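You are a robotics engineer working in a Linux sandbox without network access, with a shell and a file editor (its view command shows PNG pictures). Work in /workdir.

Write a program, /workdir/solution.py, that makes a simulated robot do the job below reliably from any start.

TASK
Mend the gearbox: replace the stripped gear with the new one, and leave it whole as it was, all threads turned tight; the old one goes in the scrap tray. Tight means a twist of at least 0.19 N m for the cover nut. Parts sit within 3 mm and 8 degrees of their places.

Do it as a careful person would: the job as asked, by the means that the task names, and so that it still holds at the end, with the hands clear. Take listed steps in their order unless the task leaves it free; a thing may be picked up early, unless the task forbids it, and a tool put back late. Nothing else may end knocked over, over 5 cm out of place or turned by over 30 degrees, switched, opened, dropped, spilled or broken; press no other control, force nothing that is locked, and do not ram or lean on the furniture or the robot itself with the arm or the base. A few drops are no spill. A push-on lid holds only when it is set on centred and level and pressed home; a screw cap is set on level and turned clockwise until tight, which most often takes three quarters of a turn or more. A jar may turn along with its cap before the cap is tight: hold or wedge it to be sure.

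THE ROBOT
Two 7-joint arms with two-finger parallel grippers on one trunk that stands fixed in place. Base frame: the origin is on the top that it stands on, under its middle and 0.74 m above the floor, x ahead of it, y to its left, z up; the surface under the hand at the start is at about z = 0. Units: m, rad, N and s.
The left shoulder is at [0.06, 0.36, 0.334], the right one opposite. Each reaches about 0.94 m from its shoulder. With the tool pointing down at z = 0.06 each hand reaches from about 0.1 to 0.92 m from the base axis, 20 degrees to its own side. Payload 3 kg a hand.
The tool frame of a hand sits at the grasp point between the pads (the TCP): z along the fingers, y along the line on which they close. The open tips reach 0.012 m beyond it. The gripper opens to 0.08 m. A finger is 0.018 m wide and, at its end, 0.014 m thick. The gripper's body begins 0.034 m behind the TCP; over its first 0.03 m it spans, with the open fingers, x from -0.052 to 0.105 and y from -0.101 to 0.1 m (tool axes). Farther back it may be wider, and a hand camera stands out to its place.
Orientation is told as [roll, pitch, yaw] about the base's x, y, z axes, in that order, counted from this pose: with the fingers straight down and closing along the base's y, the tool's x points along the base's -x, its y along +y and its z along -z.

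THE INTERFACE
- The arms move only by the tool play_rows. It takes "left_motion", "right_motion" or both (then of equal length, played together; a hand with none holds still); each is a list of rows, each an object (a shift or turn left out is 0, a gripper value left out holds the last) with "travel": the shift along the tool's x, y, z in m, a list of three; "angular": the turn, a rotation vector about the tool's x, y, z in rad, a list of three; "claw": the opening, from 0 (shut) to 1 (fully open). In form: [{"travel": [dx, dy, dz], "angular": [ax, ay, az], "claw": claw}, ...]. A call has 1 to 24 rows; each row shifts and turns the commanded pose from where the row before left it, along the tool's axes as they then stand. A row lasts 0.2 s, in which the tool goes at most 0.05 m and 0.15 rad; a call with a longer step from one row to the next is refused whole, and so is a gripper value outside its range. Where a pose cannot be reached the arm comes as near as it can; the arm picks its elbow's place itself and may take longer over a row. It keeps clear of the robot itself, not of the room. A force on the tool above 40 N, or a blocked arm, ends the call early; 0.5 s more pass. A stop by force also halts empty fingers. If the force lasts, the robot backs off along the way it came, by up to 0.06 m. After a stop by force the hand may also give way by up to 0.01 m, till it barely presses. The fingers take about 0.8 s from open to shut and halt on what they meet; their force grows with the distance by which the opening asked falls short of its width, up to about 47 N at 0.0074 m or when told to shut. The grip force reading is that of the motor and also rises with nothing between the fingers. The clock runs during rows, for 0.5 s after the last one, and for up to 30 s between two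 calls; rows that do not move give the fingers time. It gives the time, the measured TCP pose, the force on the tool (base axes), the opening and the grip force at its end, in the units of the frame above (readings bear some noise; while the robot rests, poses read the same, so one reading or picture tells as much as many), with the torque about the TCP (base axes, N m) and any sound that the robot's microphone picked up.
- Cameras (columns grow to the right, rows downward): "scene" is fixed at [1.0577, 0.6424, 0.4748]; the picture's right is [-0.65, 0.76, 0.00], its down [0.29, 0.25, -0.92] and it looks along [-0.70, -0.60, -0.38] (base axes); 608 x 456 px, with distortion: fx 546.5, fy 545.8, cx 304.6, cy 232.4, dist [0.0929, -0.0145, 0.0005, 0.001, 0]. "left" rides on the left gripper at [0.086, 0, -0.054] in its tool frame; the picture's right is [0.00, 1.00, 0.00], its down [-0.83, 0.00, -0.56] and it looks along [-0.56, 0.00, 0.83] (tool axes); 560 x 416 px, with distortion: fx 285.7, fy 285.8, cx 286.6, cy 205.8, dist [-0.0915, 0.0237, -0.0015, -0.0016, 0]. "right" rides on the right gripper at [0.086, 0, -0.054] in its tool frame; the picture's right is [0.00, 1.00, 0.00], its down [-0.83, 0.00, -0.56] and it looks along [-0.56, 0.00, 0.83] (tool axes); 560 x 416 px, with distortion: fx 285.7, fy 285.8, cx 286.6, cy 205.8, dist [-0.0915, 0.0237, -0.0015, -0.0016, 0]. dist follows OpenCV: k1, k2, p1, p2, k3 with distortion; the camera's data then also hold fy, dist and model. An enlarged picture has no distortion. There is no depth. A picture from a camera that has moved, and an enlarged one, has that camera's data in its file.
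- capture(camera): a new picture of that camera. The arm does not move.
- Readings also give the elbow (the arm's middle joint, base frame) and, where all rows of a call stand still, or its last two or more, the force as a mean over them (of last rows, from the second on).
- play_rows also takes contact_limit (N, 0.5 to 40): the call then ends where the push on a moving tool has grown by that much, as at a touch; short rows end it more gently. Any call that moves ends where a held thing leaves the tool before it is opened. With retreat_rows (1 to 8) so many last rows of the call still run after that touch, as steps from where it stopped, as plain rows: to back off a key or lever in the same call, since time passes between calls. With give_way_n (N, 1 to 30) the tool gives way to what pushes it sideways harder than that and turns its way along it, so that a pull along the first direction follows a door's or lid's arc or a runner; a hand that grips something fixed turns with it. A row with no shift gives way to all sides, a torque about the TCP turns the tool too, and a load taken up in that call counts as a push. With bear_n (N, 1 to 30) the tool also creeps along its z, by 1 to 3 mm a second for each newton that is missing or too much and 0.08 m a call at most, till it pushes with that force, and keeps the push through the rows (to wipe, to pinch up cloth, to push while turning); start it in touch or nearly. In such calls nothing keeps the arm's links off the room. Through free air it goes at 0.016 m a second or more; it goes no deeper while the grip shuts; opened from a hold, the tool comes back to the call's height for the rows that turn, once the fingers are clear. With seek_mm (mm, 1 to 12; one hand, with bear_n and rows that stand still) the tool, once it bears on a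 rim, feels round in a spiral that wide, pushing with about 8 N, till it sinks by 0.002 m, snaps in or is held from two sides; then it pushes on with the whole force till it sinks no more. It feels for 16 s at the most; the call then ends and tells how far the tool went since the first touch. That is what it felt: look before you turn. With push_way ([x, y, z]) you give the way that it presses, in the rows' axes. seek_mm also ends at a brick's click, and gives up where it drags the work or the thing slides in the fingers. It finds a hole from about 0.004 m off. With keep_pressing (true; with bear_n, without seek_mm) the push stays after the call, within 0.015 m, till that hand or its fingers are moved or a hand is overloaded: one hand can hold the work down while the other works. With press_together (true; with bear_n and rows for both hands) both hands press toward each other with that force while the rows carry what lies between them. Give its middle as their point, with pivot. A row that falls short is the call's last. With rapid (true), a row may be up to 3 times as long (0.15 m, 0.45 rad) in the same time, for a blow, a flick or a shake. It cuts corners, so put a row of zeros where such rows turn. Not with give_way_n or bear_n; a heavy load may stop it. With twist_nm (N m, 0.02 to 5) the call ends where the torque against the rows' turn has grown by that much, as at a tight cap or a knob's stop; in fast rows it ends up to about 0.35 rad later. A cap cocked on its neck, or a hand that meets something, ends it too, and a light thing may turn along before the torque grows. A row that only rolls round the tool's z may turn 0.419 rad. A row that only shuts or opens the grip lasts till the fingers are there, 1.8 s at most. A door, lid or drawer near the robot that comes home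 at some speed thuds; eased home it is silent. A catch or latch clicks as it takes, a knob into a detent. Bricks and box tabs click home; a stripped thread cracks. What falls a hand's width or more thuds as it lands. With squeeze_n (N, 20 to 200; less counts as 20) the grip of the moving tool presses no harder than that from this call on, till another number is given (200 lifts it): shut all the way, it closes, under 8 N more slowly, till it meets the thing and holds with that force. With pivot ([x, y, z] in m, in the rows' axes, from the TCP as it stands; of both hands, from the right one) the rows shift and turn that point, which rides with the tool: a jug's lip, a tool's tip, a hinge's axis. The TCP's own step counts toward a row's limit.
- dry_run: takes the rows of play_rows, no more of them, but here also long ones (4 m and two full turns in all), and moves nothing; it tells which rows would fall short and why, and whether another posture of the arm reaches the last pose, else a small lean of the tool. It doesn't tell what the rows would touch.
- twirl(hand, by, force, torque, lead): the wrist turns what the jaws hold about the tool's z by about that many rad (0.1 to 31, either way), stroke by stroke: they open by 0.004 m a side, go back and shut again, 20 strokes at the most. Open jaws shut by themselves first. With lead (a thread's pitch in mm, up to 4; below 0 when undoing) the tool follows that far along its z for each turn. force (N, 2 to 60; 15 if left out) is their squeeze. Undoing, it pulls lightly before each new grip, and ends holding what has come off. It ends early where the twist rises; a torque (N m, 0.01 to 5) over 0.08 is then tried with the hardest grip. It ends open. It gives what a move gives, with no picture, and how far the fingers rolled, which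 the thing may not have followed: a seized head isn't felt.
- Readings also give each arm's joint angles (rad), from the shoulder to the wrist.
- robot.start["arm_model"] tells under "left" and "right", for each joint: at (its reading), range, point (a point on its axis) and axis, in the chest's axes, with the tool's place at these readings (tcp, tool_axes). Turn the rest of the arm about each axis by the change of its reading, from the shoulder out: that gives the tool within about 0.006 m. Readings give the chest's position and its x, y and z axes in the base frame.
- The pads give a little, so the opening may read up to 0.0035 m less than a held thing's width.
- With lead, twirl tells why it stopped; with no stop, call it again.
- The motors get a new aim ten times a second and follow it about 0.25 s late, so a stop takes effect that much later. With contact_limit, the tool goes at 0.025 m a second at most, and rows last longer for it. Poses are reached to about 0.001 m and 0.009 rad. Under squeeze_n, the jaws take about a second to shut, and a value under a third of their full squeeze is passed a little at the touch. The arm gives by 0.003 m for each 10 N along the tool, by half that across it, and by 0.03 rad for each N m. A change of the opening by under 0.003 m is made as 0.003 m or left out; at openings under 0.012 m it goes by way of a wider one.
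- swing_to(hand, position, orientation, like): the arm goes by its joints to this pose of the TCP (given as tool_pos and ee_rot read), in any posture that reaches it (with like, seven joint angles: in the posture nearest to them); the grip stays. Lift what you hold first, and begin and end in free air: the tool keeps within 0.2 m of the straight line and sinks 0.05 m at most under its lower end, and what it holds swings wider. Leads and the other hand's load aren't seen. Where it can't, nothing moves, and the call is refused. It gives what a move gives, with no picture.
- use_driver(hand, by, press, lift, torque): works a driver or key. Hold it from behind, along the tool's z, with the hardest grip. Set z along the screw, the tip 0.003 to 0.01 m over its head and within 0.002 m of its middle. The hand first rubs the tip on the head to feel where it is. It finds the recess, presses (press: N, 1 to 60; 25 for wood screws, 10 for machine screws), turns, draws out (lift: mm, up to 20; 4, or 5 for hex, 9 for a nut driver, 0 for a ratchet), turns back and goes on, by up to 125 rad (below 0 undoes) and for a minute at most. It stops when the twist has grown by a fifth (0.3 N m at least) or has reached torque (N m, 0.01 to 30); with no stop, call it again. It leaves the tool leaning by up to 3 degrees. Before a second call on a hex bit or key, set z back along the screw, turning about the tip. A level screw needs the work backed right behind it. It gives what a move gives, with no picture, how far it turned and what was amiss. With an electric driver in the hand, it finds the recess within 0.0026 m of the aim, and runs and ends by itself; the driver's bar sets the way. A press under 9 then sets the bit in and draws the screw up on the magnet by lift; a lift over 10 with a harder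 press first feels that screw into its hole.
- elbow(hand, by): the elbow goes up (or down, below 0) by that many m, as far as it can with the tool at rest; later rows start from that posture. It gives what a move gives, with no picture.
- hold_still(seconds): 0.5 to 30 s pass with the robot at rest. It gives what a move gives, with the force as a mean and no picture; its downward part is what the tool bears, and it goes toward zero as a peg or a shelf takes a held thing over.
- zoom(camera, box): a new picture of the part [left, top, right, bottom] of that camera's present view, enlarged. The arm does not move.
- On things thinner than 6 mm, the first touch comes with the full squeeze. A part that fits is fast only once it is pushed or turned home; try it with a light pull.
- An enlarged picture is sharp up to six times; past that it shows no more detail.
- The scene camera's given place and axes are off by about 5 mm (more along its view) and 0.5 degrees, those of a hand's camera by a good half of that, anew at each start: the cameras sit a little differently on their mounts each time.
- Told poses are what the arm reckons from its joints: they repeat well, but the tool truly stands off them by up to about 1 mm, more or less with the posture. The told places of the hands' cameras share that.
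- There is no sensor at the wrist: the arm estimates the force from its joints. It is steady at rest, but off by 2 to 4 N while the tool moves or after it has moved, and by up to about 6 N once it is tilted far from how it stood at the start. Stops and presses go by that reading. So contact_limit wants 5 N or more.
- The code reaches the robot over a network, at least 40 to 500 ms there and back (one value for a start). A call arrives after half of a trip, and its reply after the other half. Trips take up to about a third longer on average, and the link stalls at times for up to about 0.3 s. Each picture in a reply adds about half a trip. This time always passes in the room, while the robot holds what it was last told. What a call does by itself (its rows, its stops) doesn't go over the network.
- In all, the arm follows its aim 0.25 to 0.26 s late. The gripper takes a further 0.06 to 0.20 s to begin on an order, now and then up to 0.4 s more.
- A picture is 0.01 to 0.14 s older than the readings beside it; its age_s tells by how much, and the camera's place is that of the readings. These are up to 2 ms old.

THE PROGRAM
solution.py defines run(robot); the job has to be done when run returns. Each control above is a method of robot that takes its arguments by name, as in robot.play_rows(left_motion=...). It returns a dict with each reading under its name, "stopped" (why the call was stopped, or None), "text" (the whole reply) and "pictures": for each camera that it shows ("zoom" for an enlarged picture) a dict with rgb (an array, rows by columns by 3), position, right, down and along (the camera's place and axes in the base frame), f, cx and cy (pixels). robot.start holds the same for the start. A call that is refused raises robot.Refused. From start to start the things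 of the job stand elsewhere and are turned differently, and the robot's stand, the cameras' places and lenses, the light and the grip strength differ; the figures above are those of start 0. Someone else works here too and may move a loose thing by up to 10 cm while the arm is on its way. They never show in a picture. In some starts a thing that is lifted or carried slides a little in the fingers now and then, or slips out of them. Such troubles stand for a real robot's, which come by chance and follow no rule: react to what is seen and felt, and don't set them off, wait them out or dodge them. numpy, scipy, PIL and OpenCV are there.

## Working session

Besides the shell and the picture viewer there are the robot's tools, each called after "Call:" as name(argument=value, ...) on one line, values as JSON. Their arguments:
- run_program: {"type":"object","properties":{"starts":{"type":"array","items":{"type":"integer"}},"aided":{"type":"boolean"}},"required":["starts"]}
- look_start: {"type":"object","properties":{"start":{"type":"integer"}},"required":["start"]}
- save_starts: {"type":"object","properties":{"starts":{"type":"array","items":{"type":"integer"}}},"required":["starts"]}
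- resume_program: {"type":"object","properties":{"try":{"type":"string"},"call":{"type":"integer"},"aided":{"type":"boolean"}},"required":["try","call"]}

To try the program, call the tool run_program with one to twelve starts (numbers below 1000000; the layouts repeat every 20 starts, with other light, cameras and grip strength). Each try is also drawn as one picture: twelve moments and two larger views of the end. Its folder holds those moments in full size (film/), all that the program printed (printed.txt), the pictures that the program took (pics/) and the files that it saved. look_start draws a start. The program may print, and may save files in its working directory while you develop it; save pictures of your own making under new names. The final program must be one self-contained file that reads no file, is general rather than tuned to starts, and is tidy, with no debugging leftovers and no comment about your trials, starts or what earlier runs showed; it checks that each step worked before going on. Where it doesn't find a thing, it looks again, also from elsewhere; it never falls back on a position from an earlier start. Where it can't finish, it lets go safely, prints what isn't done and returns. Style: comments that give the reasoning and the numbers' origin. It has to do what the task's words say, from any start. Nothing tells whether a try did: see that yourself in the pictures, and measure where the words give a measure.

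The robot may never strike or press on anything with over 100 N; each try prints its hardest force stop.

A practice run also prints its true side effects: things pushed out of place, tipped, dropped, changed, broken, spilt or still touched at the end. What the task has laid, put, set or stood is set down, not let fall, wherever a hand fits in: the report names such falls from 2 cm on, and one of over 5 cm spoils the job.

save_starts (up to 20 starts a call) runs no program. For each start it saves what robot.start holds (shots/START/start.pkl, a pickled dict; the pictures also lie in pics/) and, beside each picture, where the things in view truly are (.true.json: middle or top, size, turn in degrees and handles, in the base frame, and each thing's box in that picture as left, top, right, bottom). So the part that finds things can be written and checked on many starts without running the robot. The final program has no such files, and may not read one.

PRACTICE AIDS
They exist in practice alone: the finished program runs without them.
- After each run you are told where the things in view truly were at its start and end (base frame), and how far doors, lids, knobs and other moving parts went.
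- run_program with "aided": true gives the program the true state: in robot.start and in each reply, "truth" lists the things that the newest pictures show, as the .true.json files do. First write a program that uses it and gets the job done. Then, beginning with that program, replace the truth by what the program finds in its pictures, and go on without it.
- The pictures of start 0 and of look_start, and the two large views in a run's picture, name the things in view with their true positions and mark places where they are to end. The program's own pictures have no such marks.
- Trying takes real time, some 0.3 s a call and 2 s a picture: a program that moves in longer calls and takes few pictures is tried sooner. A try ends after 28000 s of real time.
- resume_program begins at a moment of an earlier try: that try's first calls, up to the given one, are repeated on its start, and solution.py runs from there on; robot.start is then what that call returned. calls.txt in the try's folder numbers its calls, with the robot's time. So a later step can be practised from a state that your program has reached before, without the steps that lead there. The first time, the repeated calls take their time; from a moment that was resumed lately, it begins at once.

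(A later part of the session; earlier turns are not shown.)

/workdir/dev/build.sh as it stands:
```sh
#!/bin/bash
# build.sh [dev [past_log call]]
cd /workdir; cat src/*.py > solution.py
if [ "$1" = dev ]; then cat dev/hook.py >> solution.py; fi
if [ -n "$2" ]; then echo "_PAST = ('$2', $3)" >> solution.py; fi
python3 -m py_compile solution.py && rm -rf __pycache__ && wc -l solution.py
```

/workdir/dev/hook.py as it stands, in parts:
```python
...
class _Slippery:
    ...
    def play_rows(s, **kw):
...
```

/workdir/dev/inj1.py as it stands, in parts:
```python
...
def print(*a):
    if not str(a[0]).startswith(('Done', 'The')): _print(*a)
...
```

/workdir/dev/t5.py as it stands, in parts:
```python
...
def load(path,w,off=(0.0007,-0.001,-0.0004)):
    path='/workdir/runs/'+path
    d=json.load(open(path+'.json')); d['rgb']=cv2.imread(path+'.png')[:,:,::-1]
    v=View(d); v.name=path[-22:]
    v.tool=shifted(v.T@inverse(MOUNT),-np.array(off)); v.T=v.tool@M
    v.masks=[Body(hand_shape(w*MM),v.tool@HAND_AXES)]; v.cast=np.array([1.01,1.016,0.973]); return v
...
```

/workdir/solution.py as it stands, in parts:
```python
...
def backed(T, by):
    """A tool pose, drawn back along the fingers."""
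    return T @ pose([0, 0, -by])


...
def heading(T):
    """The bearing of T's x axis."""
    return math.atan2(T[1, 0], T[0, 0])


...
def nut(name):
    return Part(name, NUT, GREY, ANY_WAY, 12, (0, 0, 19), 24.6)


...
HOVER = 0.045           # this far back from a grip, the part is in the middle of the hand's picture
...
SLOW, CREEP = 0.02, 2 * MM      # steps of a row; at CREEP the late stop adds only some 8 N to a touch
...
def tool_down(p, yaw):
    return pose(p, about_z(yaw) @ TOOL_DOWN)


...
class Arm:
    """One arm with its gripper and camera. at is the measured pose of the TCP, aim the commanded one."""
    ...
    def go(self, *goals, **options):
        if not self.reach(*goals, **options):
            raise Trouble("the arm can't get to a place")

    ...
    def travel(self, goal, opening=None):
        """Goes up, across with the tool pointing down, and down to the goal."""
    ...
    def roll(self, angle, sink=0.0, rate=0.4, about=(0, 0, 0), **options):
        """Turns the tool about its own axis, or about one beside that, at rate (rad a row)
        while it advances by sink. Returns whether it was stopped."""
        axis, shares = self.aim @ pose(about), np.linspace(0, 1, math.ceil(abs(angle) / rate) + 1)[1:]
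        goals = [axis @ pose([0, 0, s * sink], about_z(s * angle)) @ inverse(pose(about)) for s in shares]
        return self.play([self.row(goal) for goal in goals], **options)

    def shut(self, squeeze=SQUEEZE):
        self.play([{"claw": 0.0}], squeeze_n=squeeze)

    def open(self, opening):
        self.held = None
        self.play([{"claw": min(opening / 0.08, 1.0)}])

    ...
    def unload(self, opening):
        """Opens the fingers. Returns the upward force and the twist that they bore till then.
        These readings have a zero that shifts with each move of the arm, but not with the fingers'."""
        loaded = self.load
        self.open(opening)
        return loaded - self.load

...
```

```bash
cd /workdir; python3 - <<'E'
import pickle,glob,numpy as np
def recs(p):
    out=[]
    with open(p,'rb') as f:
        while True:
            try: out.append(pickle.load(f))
            except EOFError: return out
for d in sorted(glob.glob('runs/02[234]_*')):
    R=recs(d+'/log.pkl')
    g=max(r[2].get('left_gripper_force',0) for r in R)
    L={int(l.split()[0]):l for l in open(d+'/log.txt') if l[0].isdigit()}
    tw=[]
    for n in range(2,len(R)-1):
        if 'run_down]' in L.get(n,'') and R[n][1].get('left_motion',[{}])[0].get('claw',0)>0 and len(R[n-1][1].get('left_motion',[]))==2:
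            tw.append('%.2f'%(R[n-1][2]['left_wrist_torque'][2]-R[n][2]['left_wrist_torque'][2]) + ('|' if 'run_down]' not in L.get(n+1,'') else ''))
    print(d[5:],'grip',g,' '.join(tw))
E
cat > dev/twist_test2.py <<'E'


def run(robot):
    """Test only: what happens if the hand keeps turning a tight nut."""
    robot.start["pictures"] = robot.capture(camera="left")["pictures"]
    arm = Arm(robot, "left")
    def true_yaw(p):
        T = robot.capture(camera="left")["truth"]
        t = [x["yaw"] for x in T if x["name"] == "cover nut" and abs(x["centre"][0] - p[0]) < 0.01]
        return "%s/%s" % (t[0] if t else None, [x["yaw"] for x in T if x["name"] == "gearbox frame"][0])
    print("still Tz", [robot.play_rows(left_motion=[{}])["left_wrist_torque"][2] for _ in range(12)])
    print("hold Tz", [robot.hold_still(seconds=1)["left_wrist_torque"][2] for _ in range(12)])
    for p, yaw in _NUTS:
        arm.travel(tool_down([p[0], p[1], 0.165], yaw), 0.04)
        arm.go(tool_down(p, yaw), step=SLOW)
        out = []
        for k in range(14):
            arm.shut(200)
            arm.roll(0.12, rate=0.06)
            heard = "heard" in robot.hold_still(seconds=0.5)["text"] if False else ""
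            tw = float(arm.unload(0.034)[1])
            out.append("%.0f/%s:%.2f%s" % (math.degrees(heading(arm.at) + math.pi), true_yaw(p), tw, heard))
        print("nut", p, "(hand/nut/frame deg: twist)", " ".join(out))
        arm.go(backed(arm.aim, HOVER), step=SLOW)

_read = Arm.read
def _listen(self, reply):
    for l in reply.get("text", "").split("\n"):
        if "heard" in l: print(l)
    _read(self, reply)
Arm.read = _listen
E
dev/build.sh; cat dev/twist_test2.py >> solution.py; echo "_NUTS = [([0.6641, 0.1124, 0.1217], 0.423), ([0.5162, 0.1128, 0.1213], 0.538)]" >> solution.py
```

```text
022_start100 grip 42.6 0.23 0.42| 0.24 0.09 0.38|
022_start101 grip 38.9 0.24 0.43| 0.12 0.32|
022_start103 grip 38.6 0.25 0.43| 0.24 0.30|
022_start106 grip 37.8 0.33| 0.00 0.26 0.20 0.36|
022_start107 grip 38.9 0.08 0.23 0.29| 0.20 0.34|
022_start108 grip 40.8 0.13 0.15 0.28 0.39| 0.10 0.35|
022_start109 grip 42.8 0.31| 0.26 0.36|
022_start111 grip 43.7 
022_start112 grip 44.8 0.00 0.01 -0.02 0.42| 0.43|
022_start117 grip 39.9 0.26 0.31| 0.02 0.28 0.37|
023_start122 grip 37.9 0.17 0.37| 0.32|
023_start124 grip 45.6 0.25 0.27 0.48| 0.16 0.18 0.39|
023_start125 grip 43.9 -0.02 0.20 0.10 0.36| 0.30|
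023_start130 grip 40.9 -0.02 0.01 0.19 0.39| 0.38|
023_start133 grip 45.5 -0.03 -0.03 0.40| -0.03 0.01 0.44|
023_start134 grip 47.6 0.02 0.22 0.45| 0.00 0.26 0.40|
023_start135 grip 37.8 0.19 0.23 0.33| 0.38|
023_start136 grip 49.7 0.08 0.19 0.26 0.33| 0.20 0.28 0.41|
023_start138 grip 44.7 -0.01 0.00 0.11 0.27 0.48| 0.22 0.36|
023_start139 grip 37.0 0.10 0.42| 0.24 0.38|
024_start200 grip 46.0 0.10 0.29| 0.18 0.47|
024_start201 grip 38.7 0.30| 0.25 0.28 0.23 0.23 0.34|
024_start202 grip 39.7 -0.03 0.24 0.22 0.39| -0.01 0.06 0.32|
024_start203 grip 45.4 -0.02 0.01 0.00 0.24 0.35| 0.01 0.34|
024_start204 grip 44.7 0.02 0.33| 0.13 0.12 0.31|
024_start205 grip 38.9 0.00 0.40| 0.11 0.33|
024_start206 grip 38.6 0.22 0.24 0.26 0.42| 0.15 0.16 0.32|
024_start207 grip 39.8 0.14 0.36| 0.00 0.00 0.48|
024_start208 grip 40.0 0.23 0.18 0.28 0.33| 0.14 0.34|
024_start209 grip 40.9 -0.01 0.41| 0.48|
1732 solution.py
```

Call:
resume_program(try="024_start200", call=395, aided=true)

```text
start 200: the program ran to its end; ended at 1139 s after 146 calls; force stops 0; side effects: none; picture: runs/028_start200/film.png
truly, at the start (base frame, m): new gear middle [0.621, 0.221, 0.017], turned -67.0 degrees; output gear middle [0.563, 0.113, 0.083], turned -180.0 degrees; gearbox cover middle [0.59, 0.113, 0.106], turned 180.0 degrees; cover nut middle [0.664, 0.113, 0.114], turned -180.0 degrees; cover nut middle [0.516, 0.113, 0.114], turned -180.0 degrees; stripped gear middle [0.599, 0.111, 0.078], turned -180.0 degrees; scrap tray top [0.16, 0.125, 0.015], turned -180.0 degrees; gearbox leaflet middle [0.459, -0.274, 0.133], turned 179.0 degrees; gearbox frame middle [0.59, 0.113, 0.062], turned 180.0 degrees; gearbox kit board middle [0.45, 0.03, 0.011], turned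 -180.0 degrees
truly, at the end (base frame, m): new gear middle [0.599, 0.113, 0.078], turned -30.0 degrees; output gear middle [0.563, 0.114, 0.083], turned 177.0 degrees; gearbox cover middle [0.59, 0.113, 0.105], turned 180.0 degrees; cover nut middle [0.664, 0.113, 0.114], turned 40.0 degrees; cover nut middle [0.516, 0.113, 0.114], turned 49.0 degrees; stripped gear middle [0.158, 0.12, 0.032], turned 77.0 degrees; scrap tray top [0.16, 0.125, 0.015], turned 180.0 degrees; gearbox frame middle [0.59, 0.113, 0.062], turned 180.0 degrees; gearbox kit board middle [0.45, 0.03, 0.011], turned 180.0 degrees; gearbox leaflet middle [0.459, -0.274, 0.133], turned 179.0 degrees; scrap tray middle [0.16, 0.125, 0.025], turned 180.0 degrees; duster middle [0.939, 0.106, 0.017], its own corners [[0.972, 0.078, 0.001], [0.849, 0.043, 0.004], [0.849, 0.072, 0.001], [0.983, 0.211, 0.002]], 33% lying open
still Tz [0.0, 0.0, 0.01, 0.0, 0.01, 0.01, 0.01, 0.01, 0.01, 0.0, 0.01, 0.02]
hold Tz [0.01, 0.02, 0.02, 0.01, 0.01, 0.01, 0.01, 0.01, 0.0, 0.01, 0.01, 0.0]
nut [0.6641, 0.1124, 0.1217] (hand/nut/frame deg: twist) 17/46.0/180.0:0.22 11/46.0/180.0:0.34 4/46.0/180.0:0.18 357/45.0/180.0:0.33 350/42.0/180.0:0.48 343/42.0/180.0:0.20 336/42.0/180.0:0.35 330/41.0/180.0:0.39 322/41.0/180.0:0.34 316/41.0/180.0:0.16 309/41.0/180.0:0.44 302/41.0/180.0:0.43 295/40.0/180.0:0.22 288/40.0/180.0:0.31
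nut [0.5162, 0.1128, 0.1213] (hand/nut/frame deg: twist) 24/65.0/180.0:0.15 17/62.0/180.0:0.36 10/58.0/180.0:0.37 3/53.0/180.0:0.52 356/51.0/180.0:0.34 349/51.0/180.0:0.18 342/51.0/180.0:0.32 336/50.0/180.0:0.23 329/50.0/180.0:0.14 322/50.0/180.0:0.23 315/50.0/180.0:0.44 308/50.0/180.0:0.34 301/50.0/180.0:0.21 294/49.0/180.0:0.36
```

```bash
cd /workdir; dev/build.sh; grep -n "open(\|pickle\|truth\|_INJECT\|print(" solution.py; tail -14 solution.py; md5sum solution.py; cp solution.py dev/final_candidate.py
```

```text
1732 solution.py
1011:    def open(self, opening):
1023:        self.open(opening)
1445:            self.arm.open(width + PLAY)
1503:        self.arm.open(self.arm.opening + PLAY)
1640:        self.arm.open(part.width + 14 * MM)
1680:                print(f"The {part.name} has slipped out of the fingers.")
1681:                self.arm.open(part.width + PLAY)
1718:                self.arm.open(self.arm.opening + 10 * MM)
1729:            print(f"Stopped, because {why}. Not done: {'; '.join(name for name, _ in steps[done:])}.")
1731:        print(f"Done: {name}.")
            self.arm.go(eased(shifted(self.arm.aim, UP * (0.28 - self.arm.aim[2, 3]))))


def run(robot):
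    job = Job(robot)
    steps = job.steps()
    for done, (name, step) in enumerate(steps):
        try:
            step()
        except (Trouble, robot.Refused) as why:
            print(f"Stopped, because {why}. Not done: {'; '.join(name for name, _ in steps[done:])}.")
            break
        print(f"Done: {name}.")
    job.withdraw()
6d8729574169876692d31b5efb08a9a5  solution.py
```

Call:
run_program(starts=[210,211,212,213,214,215,216,217,218,219], aided=false)

```text
start 210: the program ran to its end; ended at 1319 s after 565 calls; force stops 0; side effects: none; picture: runs/029_start210/film.png
truly, at the start (base frame, m): new gear middle [0.771, 0.106, 0.028], turned -76.0 degrees; output gear middle [0.563, 0.113, 0.083], turned 180.0 degrees; gearbox cover middle [0.59, 0.113, 0.106], turned -180.0 degrees; cover nut middle [0.664, 0.113, 0.114], turned -180.0 degrees; cover nut middle [0.516, 0.113, 0.114], turned -180.0 degrees; stripped gear middle [0.6, 0.111, 0.078], turned 180.0 degrees; scrap tray top [0.16, 0.125, 0.015], turned -180.0 degrees; gearbox leaflet middle [0.498, -0.264, 0.133], turned 175.0 degrees; gearbox frame middle [0.59, 0.113, 0.062], turned -180.0 degrees; gearbox kit board middle [0.45, 0.03, 0.011], turned -180.0 degrees
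truly, at the end (base frame, m): new gear middle [0.599, 0.113, 0.078], turned -60.0 degrees; output gear middle [0.563, 0.113, 0.083], turned 93.0 degrees; gearbox cover middle [0.59, 0.114, 0.105], turned 180.0 degrees; cover nut middle [0.664, 0.113, 0.114], turned -127.0 degrees; cover nut middle [0.516, 0.113, 0.114], turned 74.0 degrees; stripped gear middle [0.161, 0.117, 0.032], turned 110.0 degrees; scrap tray top [0.16, 0.125, 0.015], turned 180.0 degrees; gearbox frame middle [0.59, 0.113, 0.062], turned 180.0 degrees; gearbox kit board middle [0.45, 0.03, 0.011], turned 180.0 degrees; gearbox leaflet middle [0.498, -0.264, 0.133], turned 175.0 degrees; duster middle [0.939, 0.106, 0.017], its own corners [[0.972, 0.078, 0.001], [0.849, 0.043, 0.004], [0.849, 0.072, 0.001], [0.983, 0.211, 0.002]], 33% lying open
Done: find the things.
Done: take the first nut off.
Done: take the second nut off.
Done: take the cover off.
Done: take the output gear out.
Done: put the stripped gear in the tray.
Done: fit the new gear.
Done: fit the output gear.
Done: fit the cover.
The first nut has slipped out of the fingers.
The first nut has slipped out of the fingers.
The first nut has slipped out of the fingers.
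Done: screw the first nut tight.
Done: screw the second nut tight.

start 211: the program ran to its end; ended at 882 s after 425 calls; force stops 0; side effects: none; picture: runs/029_start211/film.png
truly, at the start (base frame, m): new gear middle [0.782, 0.174, 0.028], turned 10.0 degrees; output gear middle [0.563, 0.113, 0.083], turned -180.0 degrees; gearbox cover middle [0.59, 0.113, 0.106], turned 180.0 degrees; cover nut middle [0.664, 0.113, 0.114], turned -180.0 degrees; cover nut middle [0.516, 0.113, 0.114], turned -180.0 degrees; stripped gear middle [0.599, 0.111, 0.078], turned -180.0 degrees; scrap tray top [0.16, 0.125, 0.015], turned -180.0 degrees; gearbox leaflet middle [0.516, -0.29, 0.133], turned -176.0 degrees; gearbox frame middle [0.59, 0.113, 0.062], turned 180.0 degrees; gearbox kit board middle [0.45, 0.03, 0.011], turned -180.0 degrees
truly, at the end (base frame, m): new gear middle [0.6, 0.113, 0.078], turned -30.0 degrees; output gear middle [0.563, 0.113, 0.083], turned 150.0 degrees; gearbox cover middle [0.591, 0.113, 0.105], turned 180.0 degrees; cover nut middle [0.664, 0.113, 0.114], turned -102.0 degrees; cover nut middle [0.516, 0.113, 0.114], turned 62.0 degrees; stripped gear middle [0.162, 0.119, 0.032], turned 77.0 degrees; scrap tray top [0.16, 0.125, 0.015], turned -180.0 degrees; gearbox frame middle [0.59, 0.113, 0.062], turned -180.0 degrees; gearbox kit board middle [0.45, 0.03, 0.011], turned -180.0 degrees; gearbox leaflet middle [0.516, -0.29, 0.133], turned -176.0 degrees; duster middle [0.939, 0.106, 0.017], its own corners [[0.972, 0.078, 0.001], [0.849, 0.043, 0.004], [0.849, 0.072, 0.001], [0.983, 0.211, 0.002]], 33% lying open
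Done: find the things.
Done: take the first nut off.
Done: take the second nut off.
Done: take the cover off.
Done: take the output gear out.
Done: put the stripped gear in the tray.
Done: fit the new gear.
Done: fit the output gear.
Done: fit the cover.
Done: screw the first nut tight.
Done: screw the second nut tight.

start 212: the program ran to its end; ended at 912 s after 428 calls; force stops 0; side effects: none; picture: runs/029_start212/film.png
truly, at the start (base frame, m): new gear middle [0.741, 0.201, 0.025], turned 159.0 degrees; output gear middle [0.563, 0.113, 0.083], turned 180.0 degrees; gearbox cover middle [0.59, 0.113, 0.106], turned 180.0 degrees; cover nut middle [0.664, 0.113, 0.114], turned -180.0 degrees; cover nut middle [0.516, 0.113, 0.114], turned -180.0 degrees; stripped gear middle [0.599, 0.111, 0.078], turned 180.0 degrees; gearbox frame middle [0.59, 0.113, 0.062], turned 180.0 degrees; gearbox leaflet middle [0.496, -0.282, 0.133], turned -173.0 degrees; gearbox kit board middle [0.45, 0.03, 0.011], turned 180.0 degrees
truly, at the end (base frame, m): new gear middle [0.6, 0.113, 0.078], turned -165.0 degrees; output gear middle [0.563, 0.112, 0.083], turned 174.0 degrees; gearbox cover middle [0.591, 0.113, 0.105], turned -180.0 degrees; cover nut middle [0.664, 0.113, 0.114], turned 52.0 degrees; cover nut middle [0.516, 0.112, 0.114], turned 56.0 degrees; stripped gear middle [0.162, 0.115, 0.032], turned 120.0 degrees; scrap tray top [0.16, 0.125, 0.015], turned 180.0 degrees; gearbox frame middle [0.59, 0.112, 0.062], turned -180.0 degrees; gearbox kit board middle [0.45, 0.03, 0.011], turned 180.0 degrees; gearbox leaflet middle [0.496, -0.282, 0.133], turned -173.0 degrees; duster middle [0.939, 0.106, 0.017], its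 own corners [[0.972, 0.078, 0.001], [0.849, 0.043, 0.004], [0.849, 0.072, 0.001], [0.983, 0.211, 0.002]], 33% lying open
Done: find the things.
Done: take the first nut off.
The second nut has slipped out of the fingers.
Done: take the second nut off.
Done: take the cover off.
Done: take the output gear out.
Done: put the stripped gear in the tray.
Done: fit the new gear.
Done: fit the output gear.
Done: fit the cover.
Done: screw the first nut tight.
Done: screw the second nut tight.

start 213: the program ran to its end; ended at 910 s after 444 calls; force stops 0; side effects: none; picture: runs/029_start213/film.png
truly, at the start (base frame, m): new gear middle [0.829, 0.098, 0.028], turned -30.0 degrees; output gear middle [0.613, 0.113, 0.083], turned -180.0 degrees; gearbox cover middle [0.64, 0.113, 0.106], turned 180.0 degrees; cover nut middle [0.714, 0.113, 0.114], turned -180.0 degrees; cover nut middle [0.566, 0.113, 0.114], turned -180.0 degrees; stripped gear middle [0.649, 0.111, 0.078], turned -180.0 degrees; scrap tray top [0.21, 0.125, 0.015], turned -180.0 degrees; gearbox leaflet middle [0.59, -0.251, 0.133], turned -179.0 degrees; gearbox frame middle [0.64, 0.113, 0.062], turned 180.0 degrees; gearbox kit board middle [0.5, 0.03, 0.011], turned -180.0 degrees; scrap tray middle [0.21, 0.125, 0.025], turned -180.0 degrees
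truly, at the end (base frame, m): new gear middle [0.65, 0.114, 0.078], turned 90.0 degrees; output gear middle [0.613, 0.114, 0.083], turned 105.0 degrees; gearbox cover middle [0.64, 0.114, 0.105], turned 180.0 degrees; cover nut middle [0.714, 0.113, 0.114], turned 139.0 degrees; cover nut middle [0.566, 0.113, 0.114], turned 46.0 degrees; stripped gear middle [0.215, 0.118, 0.032], turned 116.0 degrees; scrap tray top [0.21, 0.125, 0.015], turned -180.0 degrees; gearbox frame middle [0.64, 0.113, 0.062], turned -180.0 degrees; gearbox kit board middle [0.5, 0.03, 0.011], turned -180.0 degrees; duster middle [0.989, 0.106, 0.017], its own corners [[1.022, 0.078, 0.001], [0.899, 0.043, 0.004], [0.899, 0.072, 0.001], [1.033, 0.211, 0.002]], 33% lying open; gearbox leaflet middle [0.59, -0.251, 0.133], turned -179.0 degrees
Done: find the things.
Done: take the first nut off.
Done: take the second nut off.
Done: take the cover off.
Done: take the output gear out.
Done: put the stripped gear in the tray.
Done: fit the new gear.
Done: fit the output gear.
Done: fit the cover.
Done: screw the first nut tight.
The second nut has slipped out of the fingers.
Done: screw the second nut tight.

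start 214: the program ran to its end; ended at 800 s after 405 calls; force stops 0; side effects: none; picture: runs/029_start214/film.png
truly, at the start (base frame, m): new gear middle [0.442, 0.168, 0.028], turned 31.0 degrees; output gear middle [0.563, 0.113, 0.083], turned -180.0 degrees; gearbox cover middle [0.59, 0.113, 0.106], turned 180.0 degrees; cover nut middle [0.664, 0.113, 0.114], turned -180.0 degrees; cover nut middle [0.516, 0.113, 0.114], turned -180.0 degrees; stripped gear middle [0.599, 0.111, 0.078], turned -180.0 degrees; gearbox leaflet middle [0.492, -0.284, 0.133], turned -172.0 degrees; gearbox frame middle [0.59, 0.113, 0.062], turned 180.0 degrees; gearbox kit board middle [0.45, 0.03, 0.011], turned -180.0 degrees
truly, at the end (base frame, m): new gear middle [0.6, 0.113, 0.078], turned 0.0 degrees; output gear middle [0.563, 0.113, 0.083], turned -98.0 degrees; gearbox cover middle [0.59, 0.114, 0.105], turned 180.0 degrees; cover nut middle [0.664, 0.113, 0.114], turned -112.0 degrees; cover nut middle [0.516, 0.113, 0.114], turned 63.0 degrees; stripped gear middle [0.172, 0.121, 0.032], turned -74.0 degrees; scrap tray top [0.16, 0.125, 0.015], turned 180.0 degrees; gearbox frame middle [0.59, 0.113, 0.062], turned -180.0 degrees; gearbox kit board middle [0.45, 0.03, 0.011], turned 180.0 degrees; gearbox leaflet middle [0.492, -0.284, 0.133], turned -172.0 degrees; duster middle [0.939, 0.106, 0.017], its own corners [[0.972, 0.078, 0.001], [0.849, 0.043, 0.004], [0.849, 0.072, 0.001], [0.983, 0.211, 0.002]], 33% lying open
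Done: find the things.
Done: take the first nut off.
Done: take the second nut off.
Done: take the cover off.
Done: take the output gear out.
Done: put the stripped gear in the tray.
Done: fit the new gear.
Done: fit the output gear.
Done: fit the cover.
Done: screw the first nut tight.
Done: screw the second nut tight.

start 215: the program ran to its end; ended at 772 s after 405 calls; force stops 0; side effects: none; picture: runs/029_start215/film.png
truly, at the start (base frame, m): new gear middle [0.797, 0.181, 0.028], turned -103.0 degrees; output gear middle [0.563, 0.113, 0.083], turned -180.0 degrees; gearbox cover middle [0.59, 0.113, 0.106], turned 180.0 degrees; cover nut middle [0.664, 0.113, 0.114], turned -180.0 degrees; cover nut middle [0.516, 0.113, 0.114], turned -180.0 degrees; stripped gear middle [0.599, 0.111, 0.078], turned -180.0 degrees; gearbox leaflet middle [0.533, -0.262, 0.133], turned 174.0 degrees; gearbox frame middle [0.59, 0.113, 0.062], turned 180.0 degrees; gearbox kit board middle [0.45, 0.03, 0.011], turned -180.0 degrees
truly, at the end (base frame, m): new gear middle [0.6, 0.114, 0.078], turned -165.0 degrees; output gear middle [0.563, 0.113, 0.083], turned 146.0 degrees; gearbox cover middle [0.591, 0.114, 0.105], turned 180.0 degrees; cover nut middle [0.664, 0.113, 0.114], turned 151.0 degrees; cover nut middle [0.516, 0.113, 0.114], turned 66.0 degrees; stripped gear middle [0.161, 0.117, 0.032], turned 76.0 degrees; gearbox frame middle [0.59, 0.113, 0.062], turned 180.0 degrees; gearbox kit board middle [0.45, 0.03, 0.011], turned 180.0 degrees; duster middle [0.939, 0.106, 0.017], its own corners [[0.972, 0.078, 0.001], [0.849, 0.043, 0.004], [0.849, 0.072, 0.001], [0.983, 0.211, 0.002]], 33% lying open; gearbox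 leaflet middle [0.533, -0.262, 0.133], turned 174.0 degrees
Done: find the things.
Done: take the first nut off.
Done: take the second nut off.
Done: take the cover off.
Done: take the output gear out.
Done: put the stripped gear in the tray.
Done: fit the new gear.
Done: fit the output gear.
Done: fit the cover.
Done: screw the first nut tight.
Done: screw the second nut tight.

start 216: the program ran to its end; ended at 809 s after 392 calls; force stops 0; side effects: none; picture: runs/029_start216/film.png
truly, at the start (base frame, m): new gear middle [0.792, 0.205, 0.024], turned -114.0 degrees; output gear middle [0.563, 0.113, 0.083], turned 180.0 degrees; gearbox cover middle [0.59, 0.113, 0.106], turned 180.0 degrees; cover nut middle [0.664, 0.113, 0.114], turned -180.0 degrees; cover nut middle [0.516, 0.113, 0.114], turned -180.0 degrees; stripped gear middle [0.599, 0.111, 0.078], turned 180.0 degrees; scrap tray top [0.16, 0.125, 0.015], turned 180.0 degrees; gearbox leaflet middle [0.452, -0.25, 0.133], turned 178.0 degrees; gearbox frame middle [0.59, 0.113, 0.062], turned 180.0 degrees; gearbox kit board middle [0.45, 0.03, 0.011], turned 180.0 degrees; scrap tray middle [0.16, 0.125, 0.025], turned 180.0 degrees
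truly, at the end (base frame, m): new gear middle [0.599, 0.113, 0.078], turned -75.0 degrees; output gear middle [0.563, 0.113, 0.083], turned 139.0 degrees; gearbox cover middle [0.59, 0.113, 0.105], turned 179.0 degrees; cover nut middle [0.664, 0.112, 0.114], turned -118.0 degrees; cover nut middle [0.516, 0.113, 0.114], turned 41.0 degrees; stripped gear middle [0.161, 0.117, 0.032], turned 107.0 degrees; scrap tray top [0.16, 0.125, 0.015], turned 180.0 degrees; gearbox frame middle [0.59, 0.113, 0.062], turned 180.0 degrees; gearbox kit board middle [0.45, 0.03, 0.011], turned 180.0 degrees; gearbox leaflet middle [0.452, -0.25, 0.133], turned 178.0 degrees; duster middle [0.939, 0.106, 0.017], its own corners [[0.972, 0.078, 0.001], [0.849, 0.043, 0.004], [0.849, 0.072, 0.001], [0.983, 0.211, 0.002]], 33% lying open
Done: find the things.
Done: take the first nut off.
Done: take the second nut off.
Done: take the cover off.
Done: take the output gear out.
Done: put the stripped gear in the tray.
Done: fit the new gear.
Done: fit the output gear.
Done: fit the cover.
Done: screw the first nut tight.
Done: screw the second nut tight.

start 217: the program ran to its end; ended at 822 s after 413 calls; force stops 0; side effects: none; picture: runs/029_start217/film.png
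truly, at the start (base frame, m): new gear middle [0.62, 0.209, 0.023], turned -7.0 degrees; output gear middle [0.563, 0.113, 0.083], turned 180.0 degrees; gearbox cover middle [0.59, 0.113, 0.106], turned 180.0 degrees; cover nut middle [0.664, 0.113, 0.114], turned -180.0 degrees; cover nut middle [0.516, 0.113, 0.114], turned -180.0 degrees; stripped gear middle [0.599, 0.111, 0.078], turned 180.0 degrees; scrap tray top [0.16, 0.125, 0.015], turned 180.0 degrees; gearbox frame middle [0.59, 0.113, 0.062], turned 180.0 degrees; gearbox leaflet middle [0.56, -0.292, 0.133], turned -174.0 degrees; gearbox kit board middle [0.45, 0.03, 0.011], turned 180.0 degrees; duster middle [0.939, 0.106, 0.017], its own corners [[0.972, 0.078, 0.001], [0.849, 0.043, 0.004], [0.849, 0.072, 0.001], [0.983, 0.211, 0.002]], 33% lying open
truly, at the end (base frame, m): new gear middle [0.599, 0.113, 0.078], turned 30.0 degrees; output gear middle [0.563, 0.114, 0.083], turned -150.0 degrees; gearbox cover middle [0.59, 0.113, 0.105], turned 180.0 degrees; cover nut middle [0.664, 0.113, 0.114], turned -17.0 degrees; cover nut middle [0.516, 0.113, 0.114], turned 48.0 degrees; stripped gear middle [0.164, 0.12, 0.032], turned -28.0 degrees; scrap tray top [0.16, 0.125, 0.015], turned 180.0 degrees; gearbox frame middle [0.59, 0.113, 0.062], turned 180.0 degrees; gearbox kit board middle [0.45, 0.03, 0.011], turned 180.0 degrees; duster middle [0.939, 0.106, 0.017], its own corners [[0.972, 0.078, 0.001], [0.849, 0.043, 0.004], [0.849, 0.072, 0.001], [0.983, 0.211, 0.002]], 33% lying open; gearbox leaflet middle [0.56, -0.292, 0.133], turned -174.0 degrees
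Done: find the things.
Done: take the first nut off.
Done: take the second nut off.
Done: take the cover off.
Done: take the output gear out.
Done: put the stripped gear in the tray.
Done: fit the new gear.
Done: fit the output gear.
Done: fit the cover.
Done: screw the first nut tight.
Done: screw the second nut tight.

start 218: the program ran to its end; ended at 839 s after 405 calls; force stops 0; side effects: none; picture: runs/029_start218/film.png
truly, at the start (base frame, m): new gear middle [0.763, 0.1, 0.028], turned 117.0 degrees; output gear middle [0.563, 0.113, 0.083], turned -180.0 degrees; gearbox cover middle [0.59, 0.113, 0.106], turned 180.0 degrees; cover nut middle [0.664, 0.113, 0.114], turned -180.0 degrees; cover nut middle [0.516, 0.113, 0.114], turned -180.0 degrees; stripped gear middle [0.599, 0.111, 0.078], turned -180.0 degrees; scrap tray top [0.16, 0.125, 0.015], turned -180.0 degrees; gearbox leaflet middle [0.381, -0.248, 0.133], turned 178.0 degrees; gearbox frame middle [0.59, 0.113, 0.062], turned 180.0 degrees; gearbox kit board middle [0.45, 0.03, 0.011], turned -180.0 degrees
truly, at the end (base frame, m): new gear middle [0.6, 0.114, 0.078], turned 120.0 degrees; output gear middle [0.563, 0.114, 0.083], turned 93.0 degrees; gearbox cover middle [0.591, 0.114, 0.105], turned 180.0 degrees; cover nut middle [0.664, 0.114, 0.114], turned -114.0 degrees; cover nut middle [0.516, 0.113, 0.114], turned -3.0 degrees; stripped gear middle [0.161, 0.115, 0.032], turned 120.0 degrees; scrap tray top [0.16, 0.125, 0.015], turned 180.0 degrees; gearbox frame middle [0.59, 0.114, 0.062], turned -180.0 degrees; gearbox kit board middle [0.45, 0.03, 0.011], turned 180.0 degrees; gearbox leaflet middle [0.381, -0.248, 0.133], turned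 178.0 degrees; duster middle [0.939, 0.106, 0.017], its own corners [[0.972, 0.078, 0.001], [0.849, 0.043, 0.004], [0.849, 0.072, 0.001], [0.983, 0.211, 0.002]], 33% lying open
Done: find the things.
Done: take the first nut off.
Done: take the second nut off.
Done: take the cover off.
Done: take the output gear out.
Done: put the stripped gear in the tray.
Done: fit the new gear.
Done: fit the output gear.
Done: fit the cover.
Done: screw the first nut tight.
Done: screw the second nut tight.

start 219: the program ran to its end; ended at 792 s after 404 calls; force stops 0; side effects: none; picture: runs/029_start219/film.png
truly, at the start (base frame, m): new gear middle [0.746, 0.087, 0.028], turned 64.0 degrees; output gear middle [0.563, 0.113, 0.083], turned -180.0 degrees; gearbox cover middle [0.59, 0.113, 0.106], turned 180.0 degrees; cover nut middle [0.664, 0.113, 0.114], turned -180.0 degrees; cover nut middle [0.516, 0.113, 0.114], turned -180.0 degrees; stripped gear middle [0.599, 0.111, 0.078], turned -180.0 degrees; scrap tray top [0.16, 0.125, 0.015], turned -180.0 degrees; gearbox leaflet middle [0.51, -0.27, 0.133], turned 179.0 degrees; gearbox frame middle [0.59, 0.113, 0.062], turned 180.0 degrees; gearbox kit board middle [0.45, 0.03, 0.011], turned -180.0 degrees
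truly, at the end (base frame, m): new gear middle [0.6, 0.114, 0.078], turned 60.0 degrees; output gear middle [0.563, 0.114, 0.083], turned 158.0 degrees; gearbox cover middle [0.59, 0.113, 0.105], turned 180.0 degrees; cover nut middle [0.664, 0.113, 0.114], turned 51.0 degrees; cover nut middle [0.516, 0.113, 0.114], turned 54.0 degrees; stripped gear middle [0.166, 0.114, 0.032], turned -104.0 degrees; scrap tray top [0.16, 0.125, 0.015], turned 180.0 degrees; gearbox frame middle [0.59, 0.113, 0.062], turned -180.0 degrees; gearbox kit board middle [0.45, 0.03, 0.011], turned 180.0 degrees; gearbox leaflet middle [0.51, -0.27, 0.133], turned 179.0 degrees; duster middle [0.939, 0.106, 0.017], its own corners [[0.972, 0.078, 0.001], [0.849, 0.043, 0.004], [0.849, 0.072, 0.001], [0.983, 0.211, 0.002]], 33% lying open
Done: find the things.
Done: take the first nut off.
Done: take the second nut off.
Done: take the cover off.
Done: take the output gear out.
Done: put the stripped gear in the tray.
Done: fit the new gear.
Done: fit the output gear.
Done: fit the cover.
Done: screw the first nut tight.
Done: screw the second nut tight.
```

```bash
cd /workdir; md5sum solution.py dev/final_candidate.py runs/029_start210/solution.py; grep -c "slipped" runs/029_*/printed.txt runs/024_*/printed.txt | grep -v ":0"; grep -L "Done: screw the second nut tight" runs/029_*/printed.txt runs/024_*/printed.txt; grep -n -i "\btrial\|\bdebug\|start [0-9]\|truth\|pickle\|TODO" solution.py
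```

```text
6d8729574169876692d31b5efb08a9a5  solution.py
6d8729574169876692d31b5efb08a9a5  dev/final_candidate.py
6d8729574169876692d31b5efb08a9a5  runs/029_start210/solution.py
runs/029_start210/printed.txt:3
runs/029_start212/printed.txt:1
runs/029_start213/printed.txt:1
runs/024_start205/printed.txt:2
```

View /workdir/runs/029_start210/film.png

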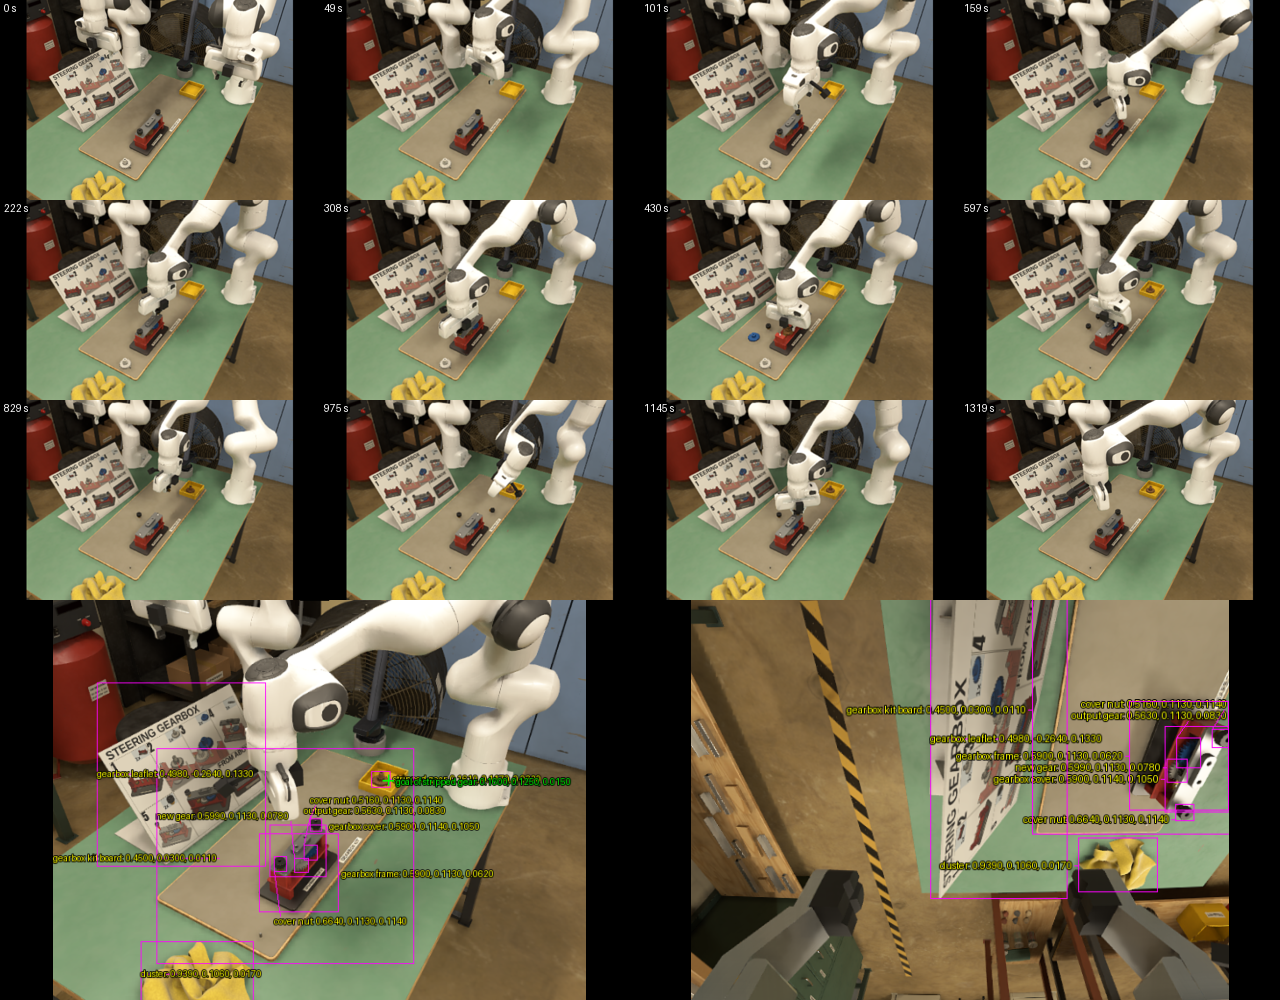

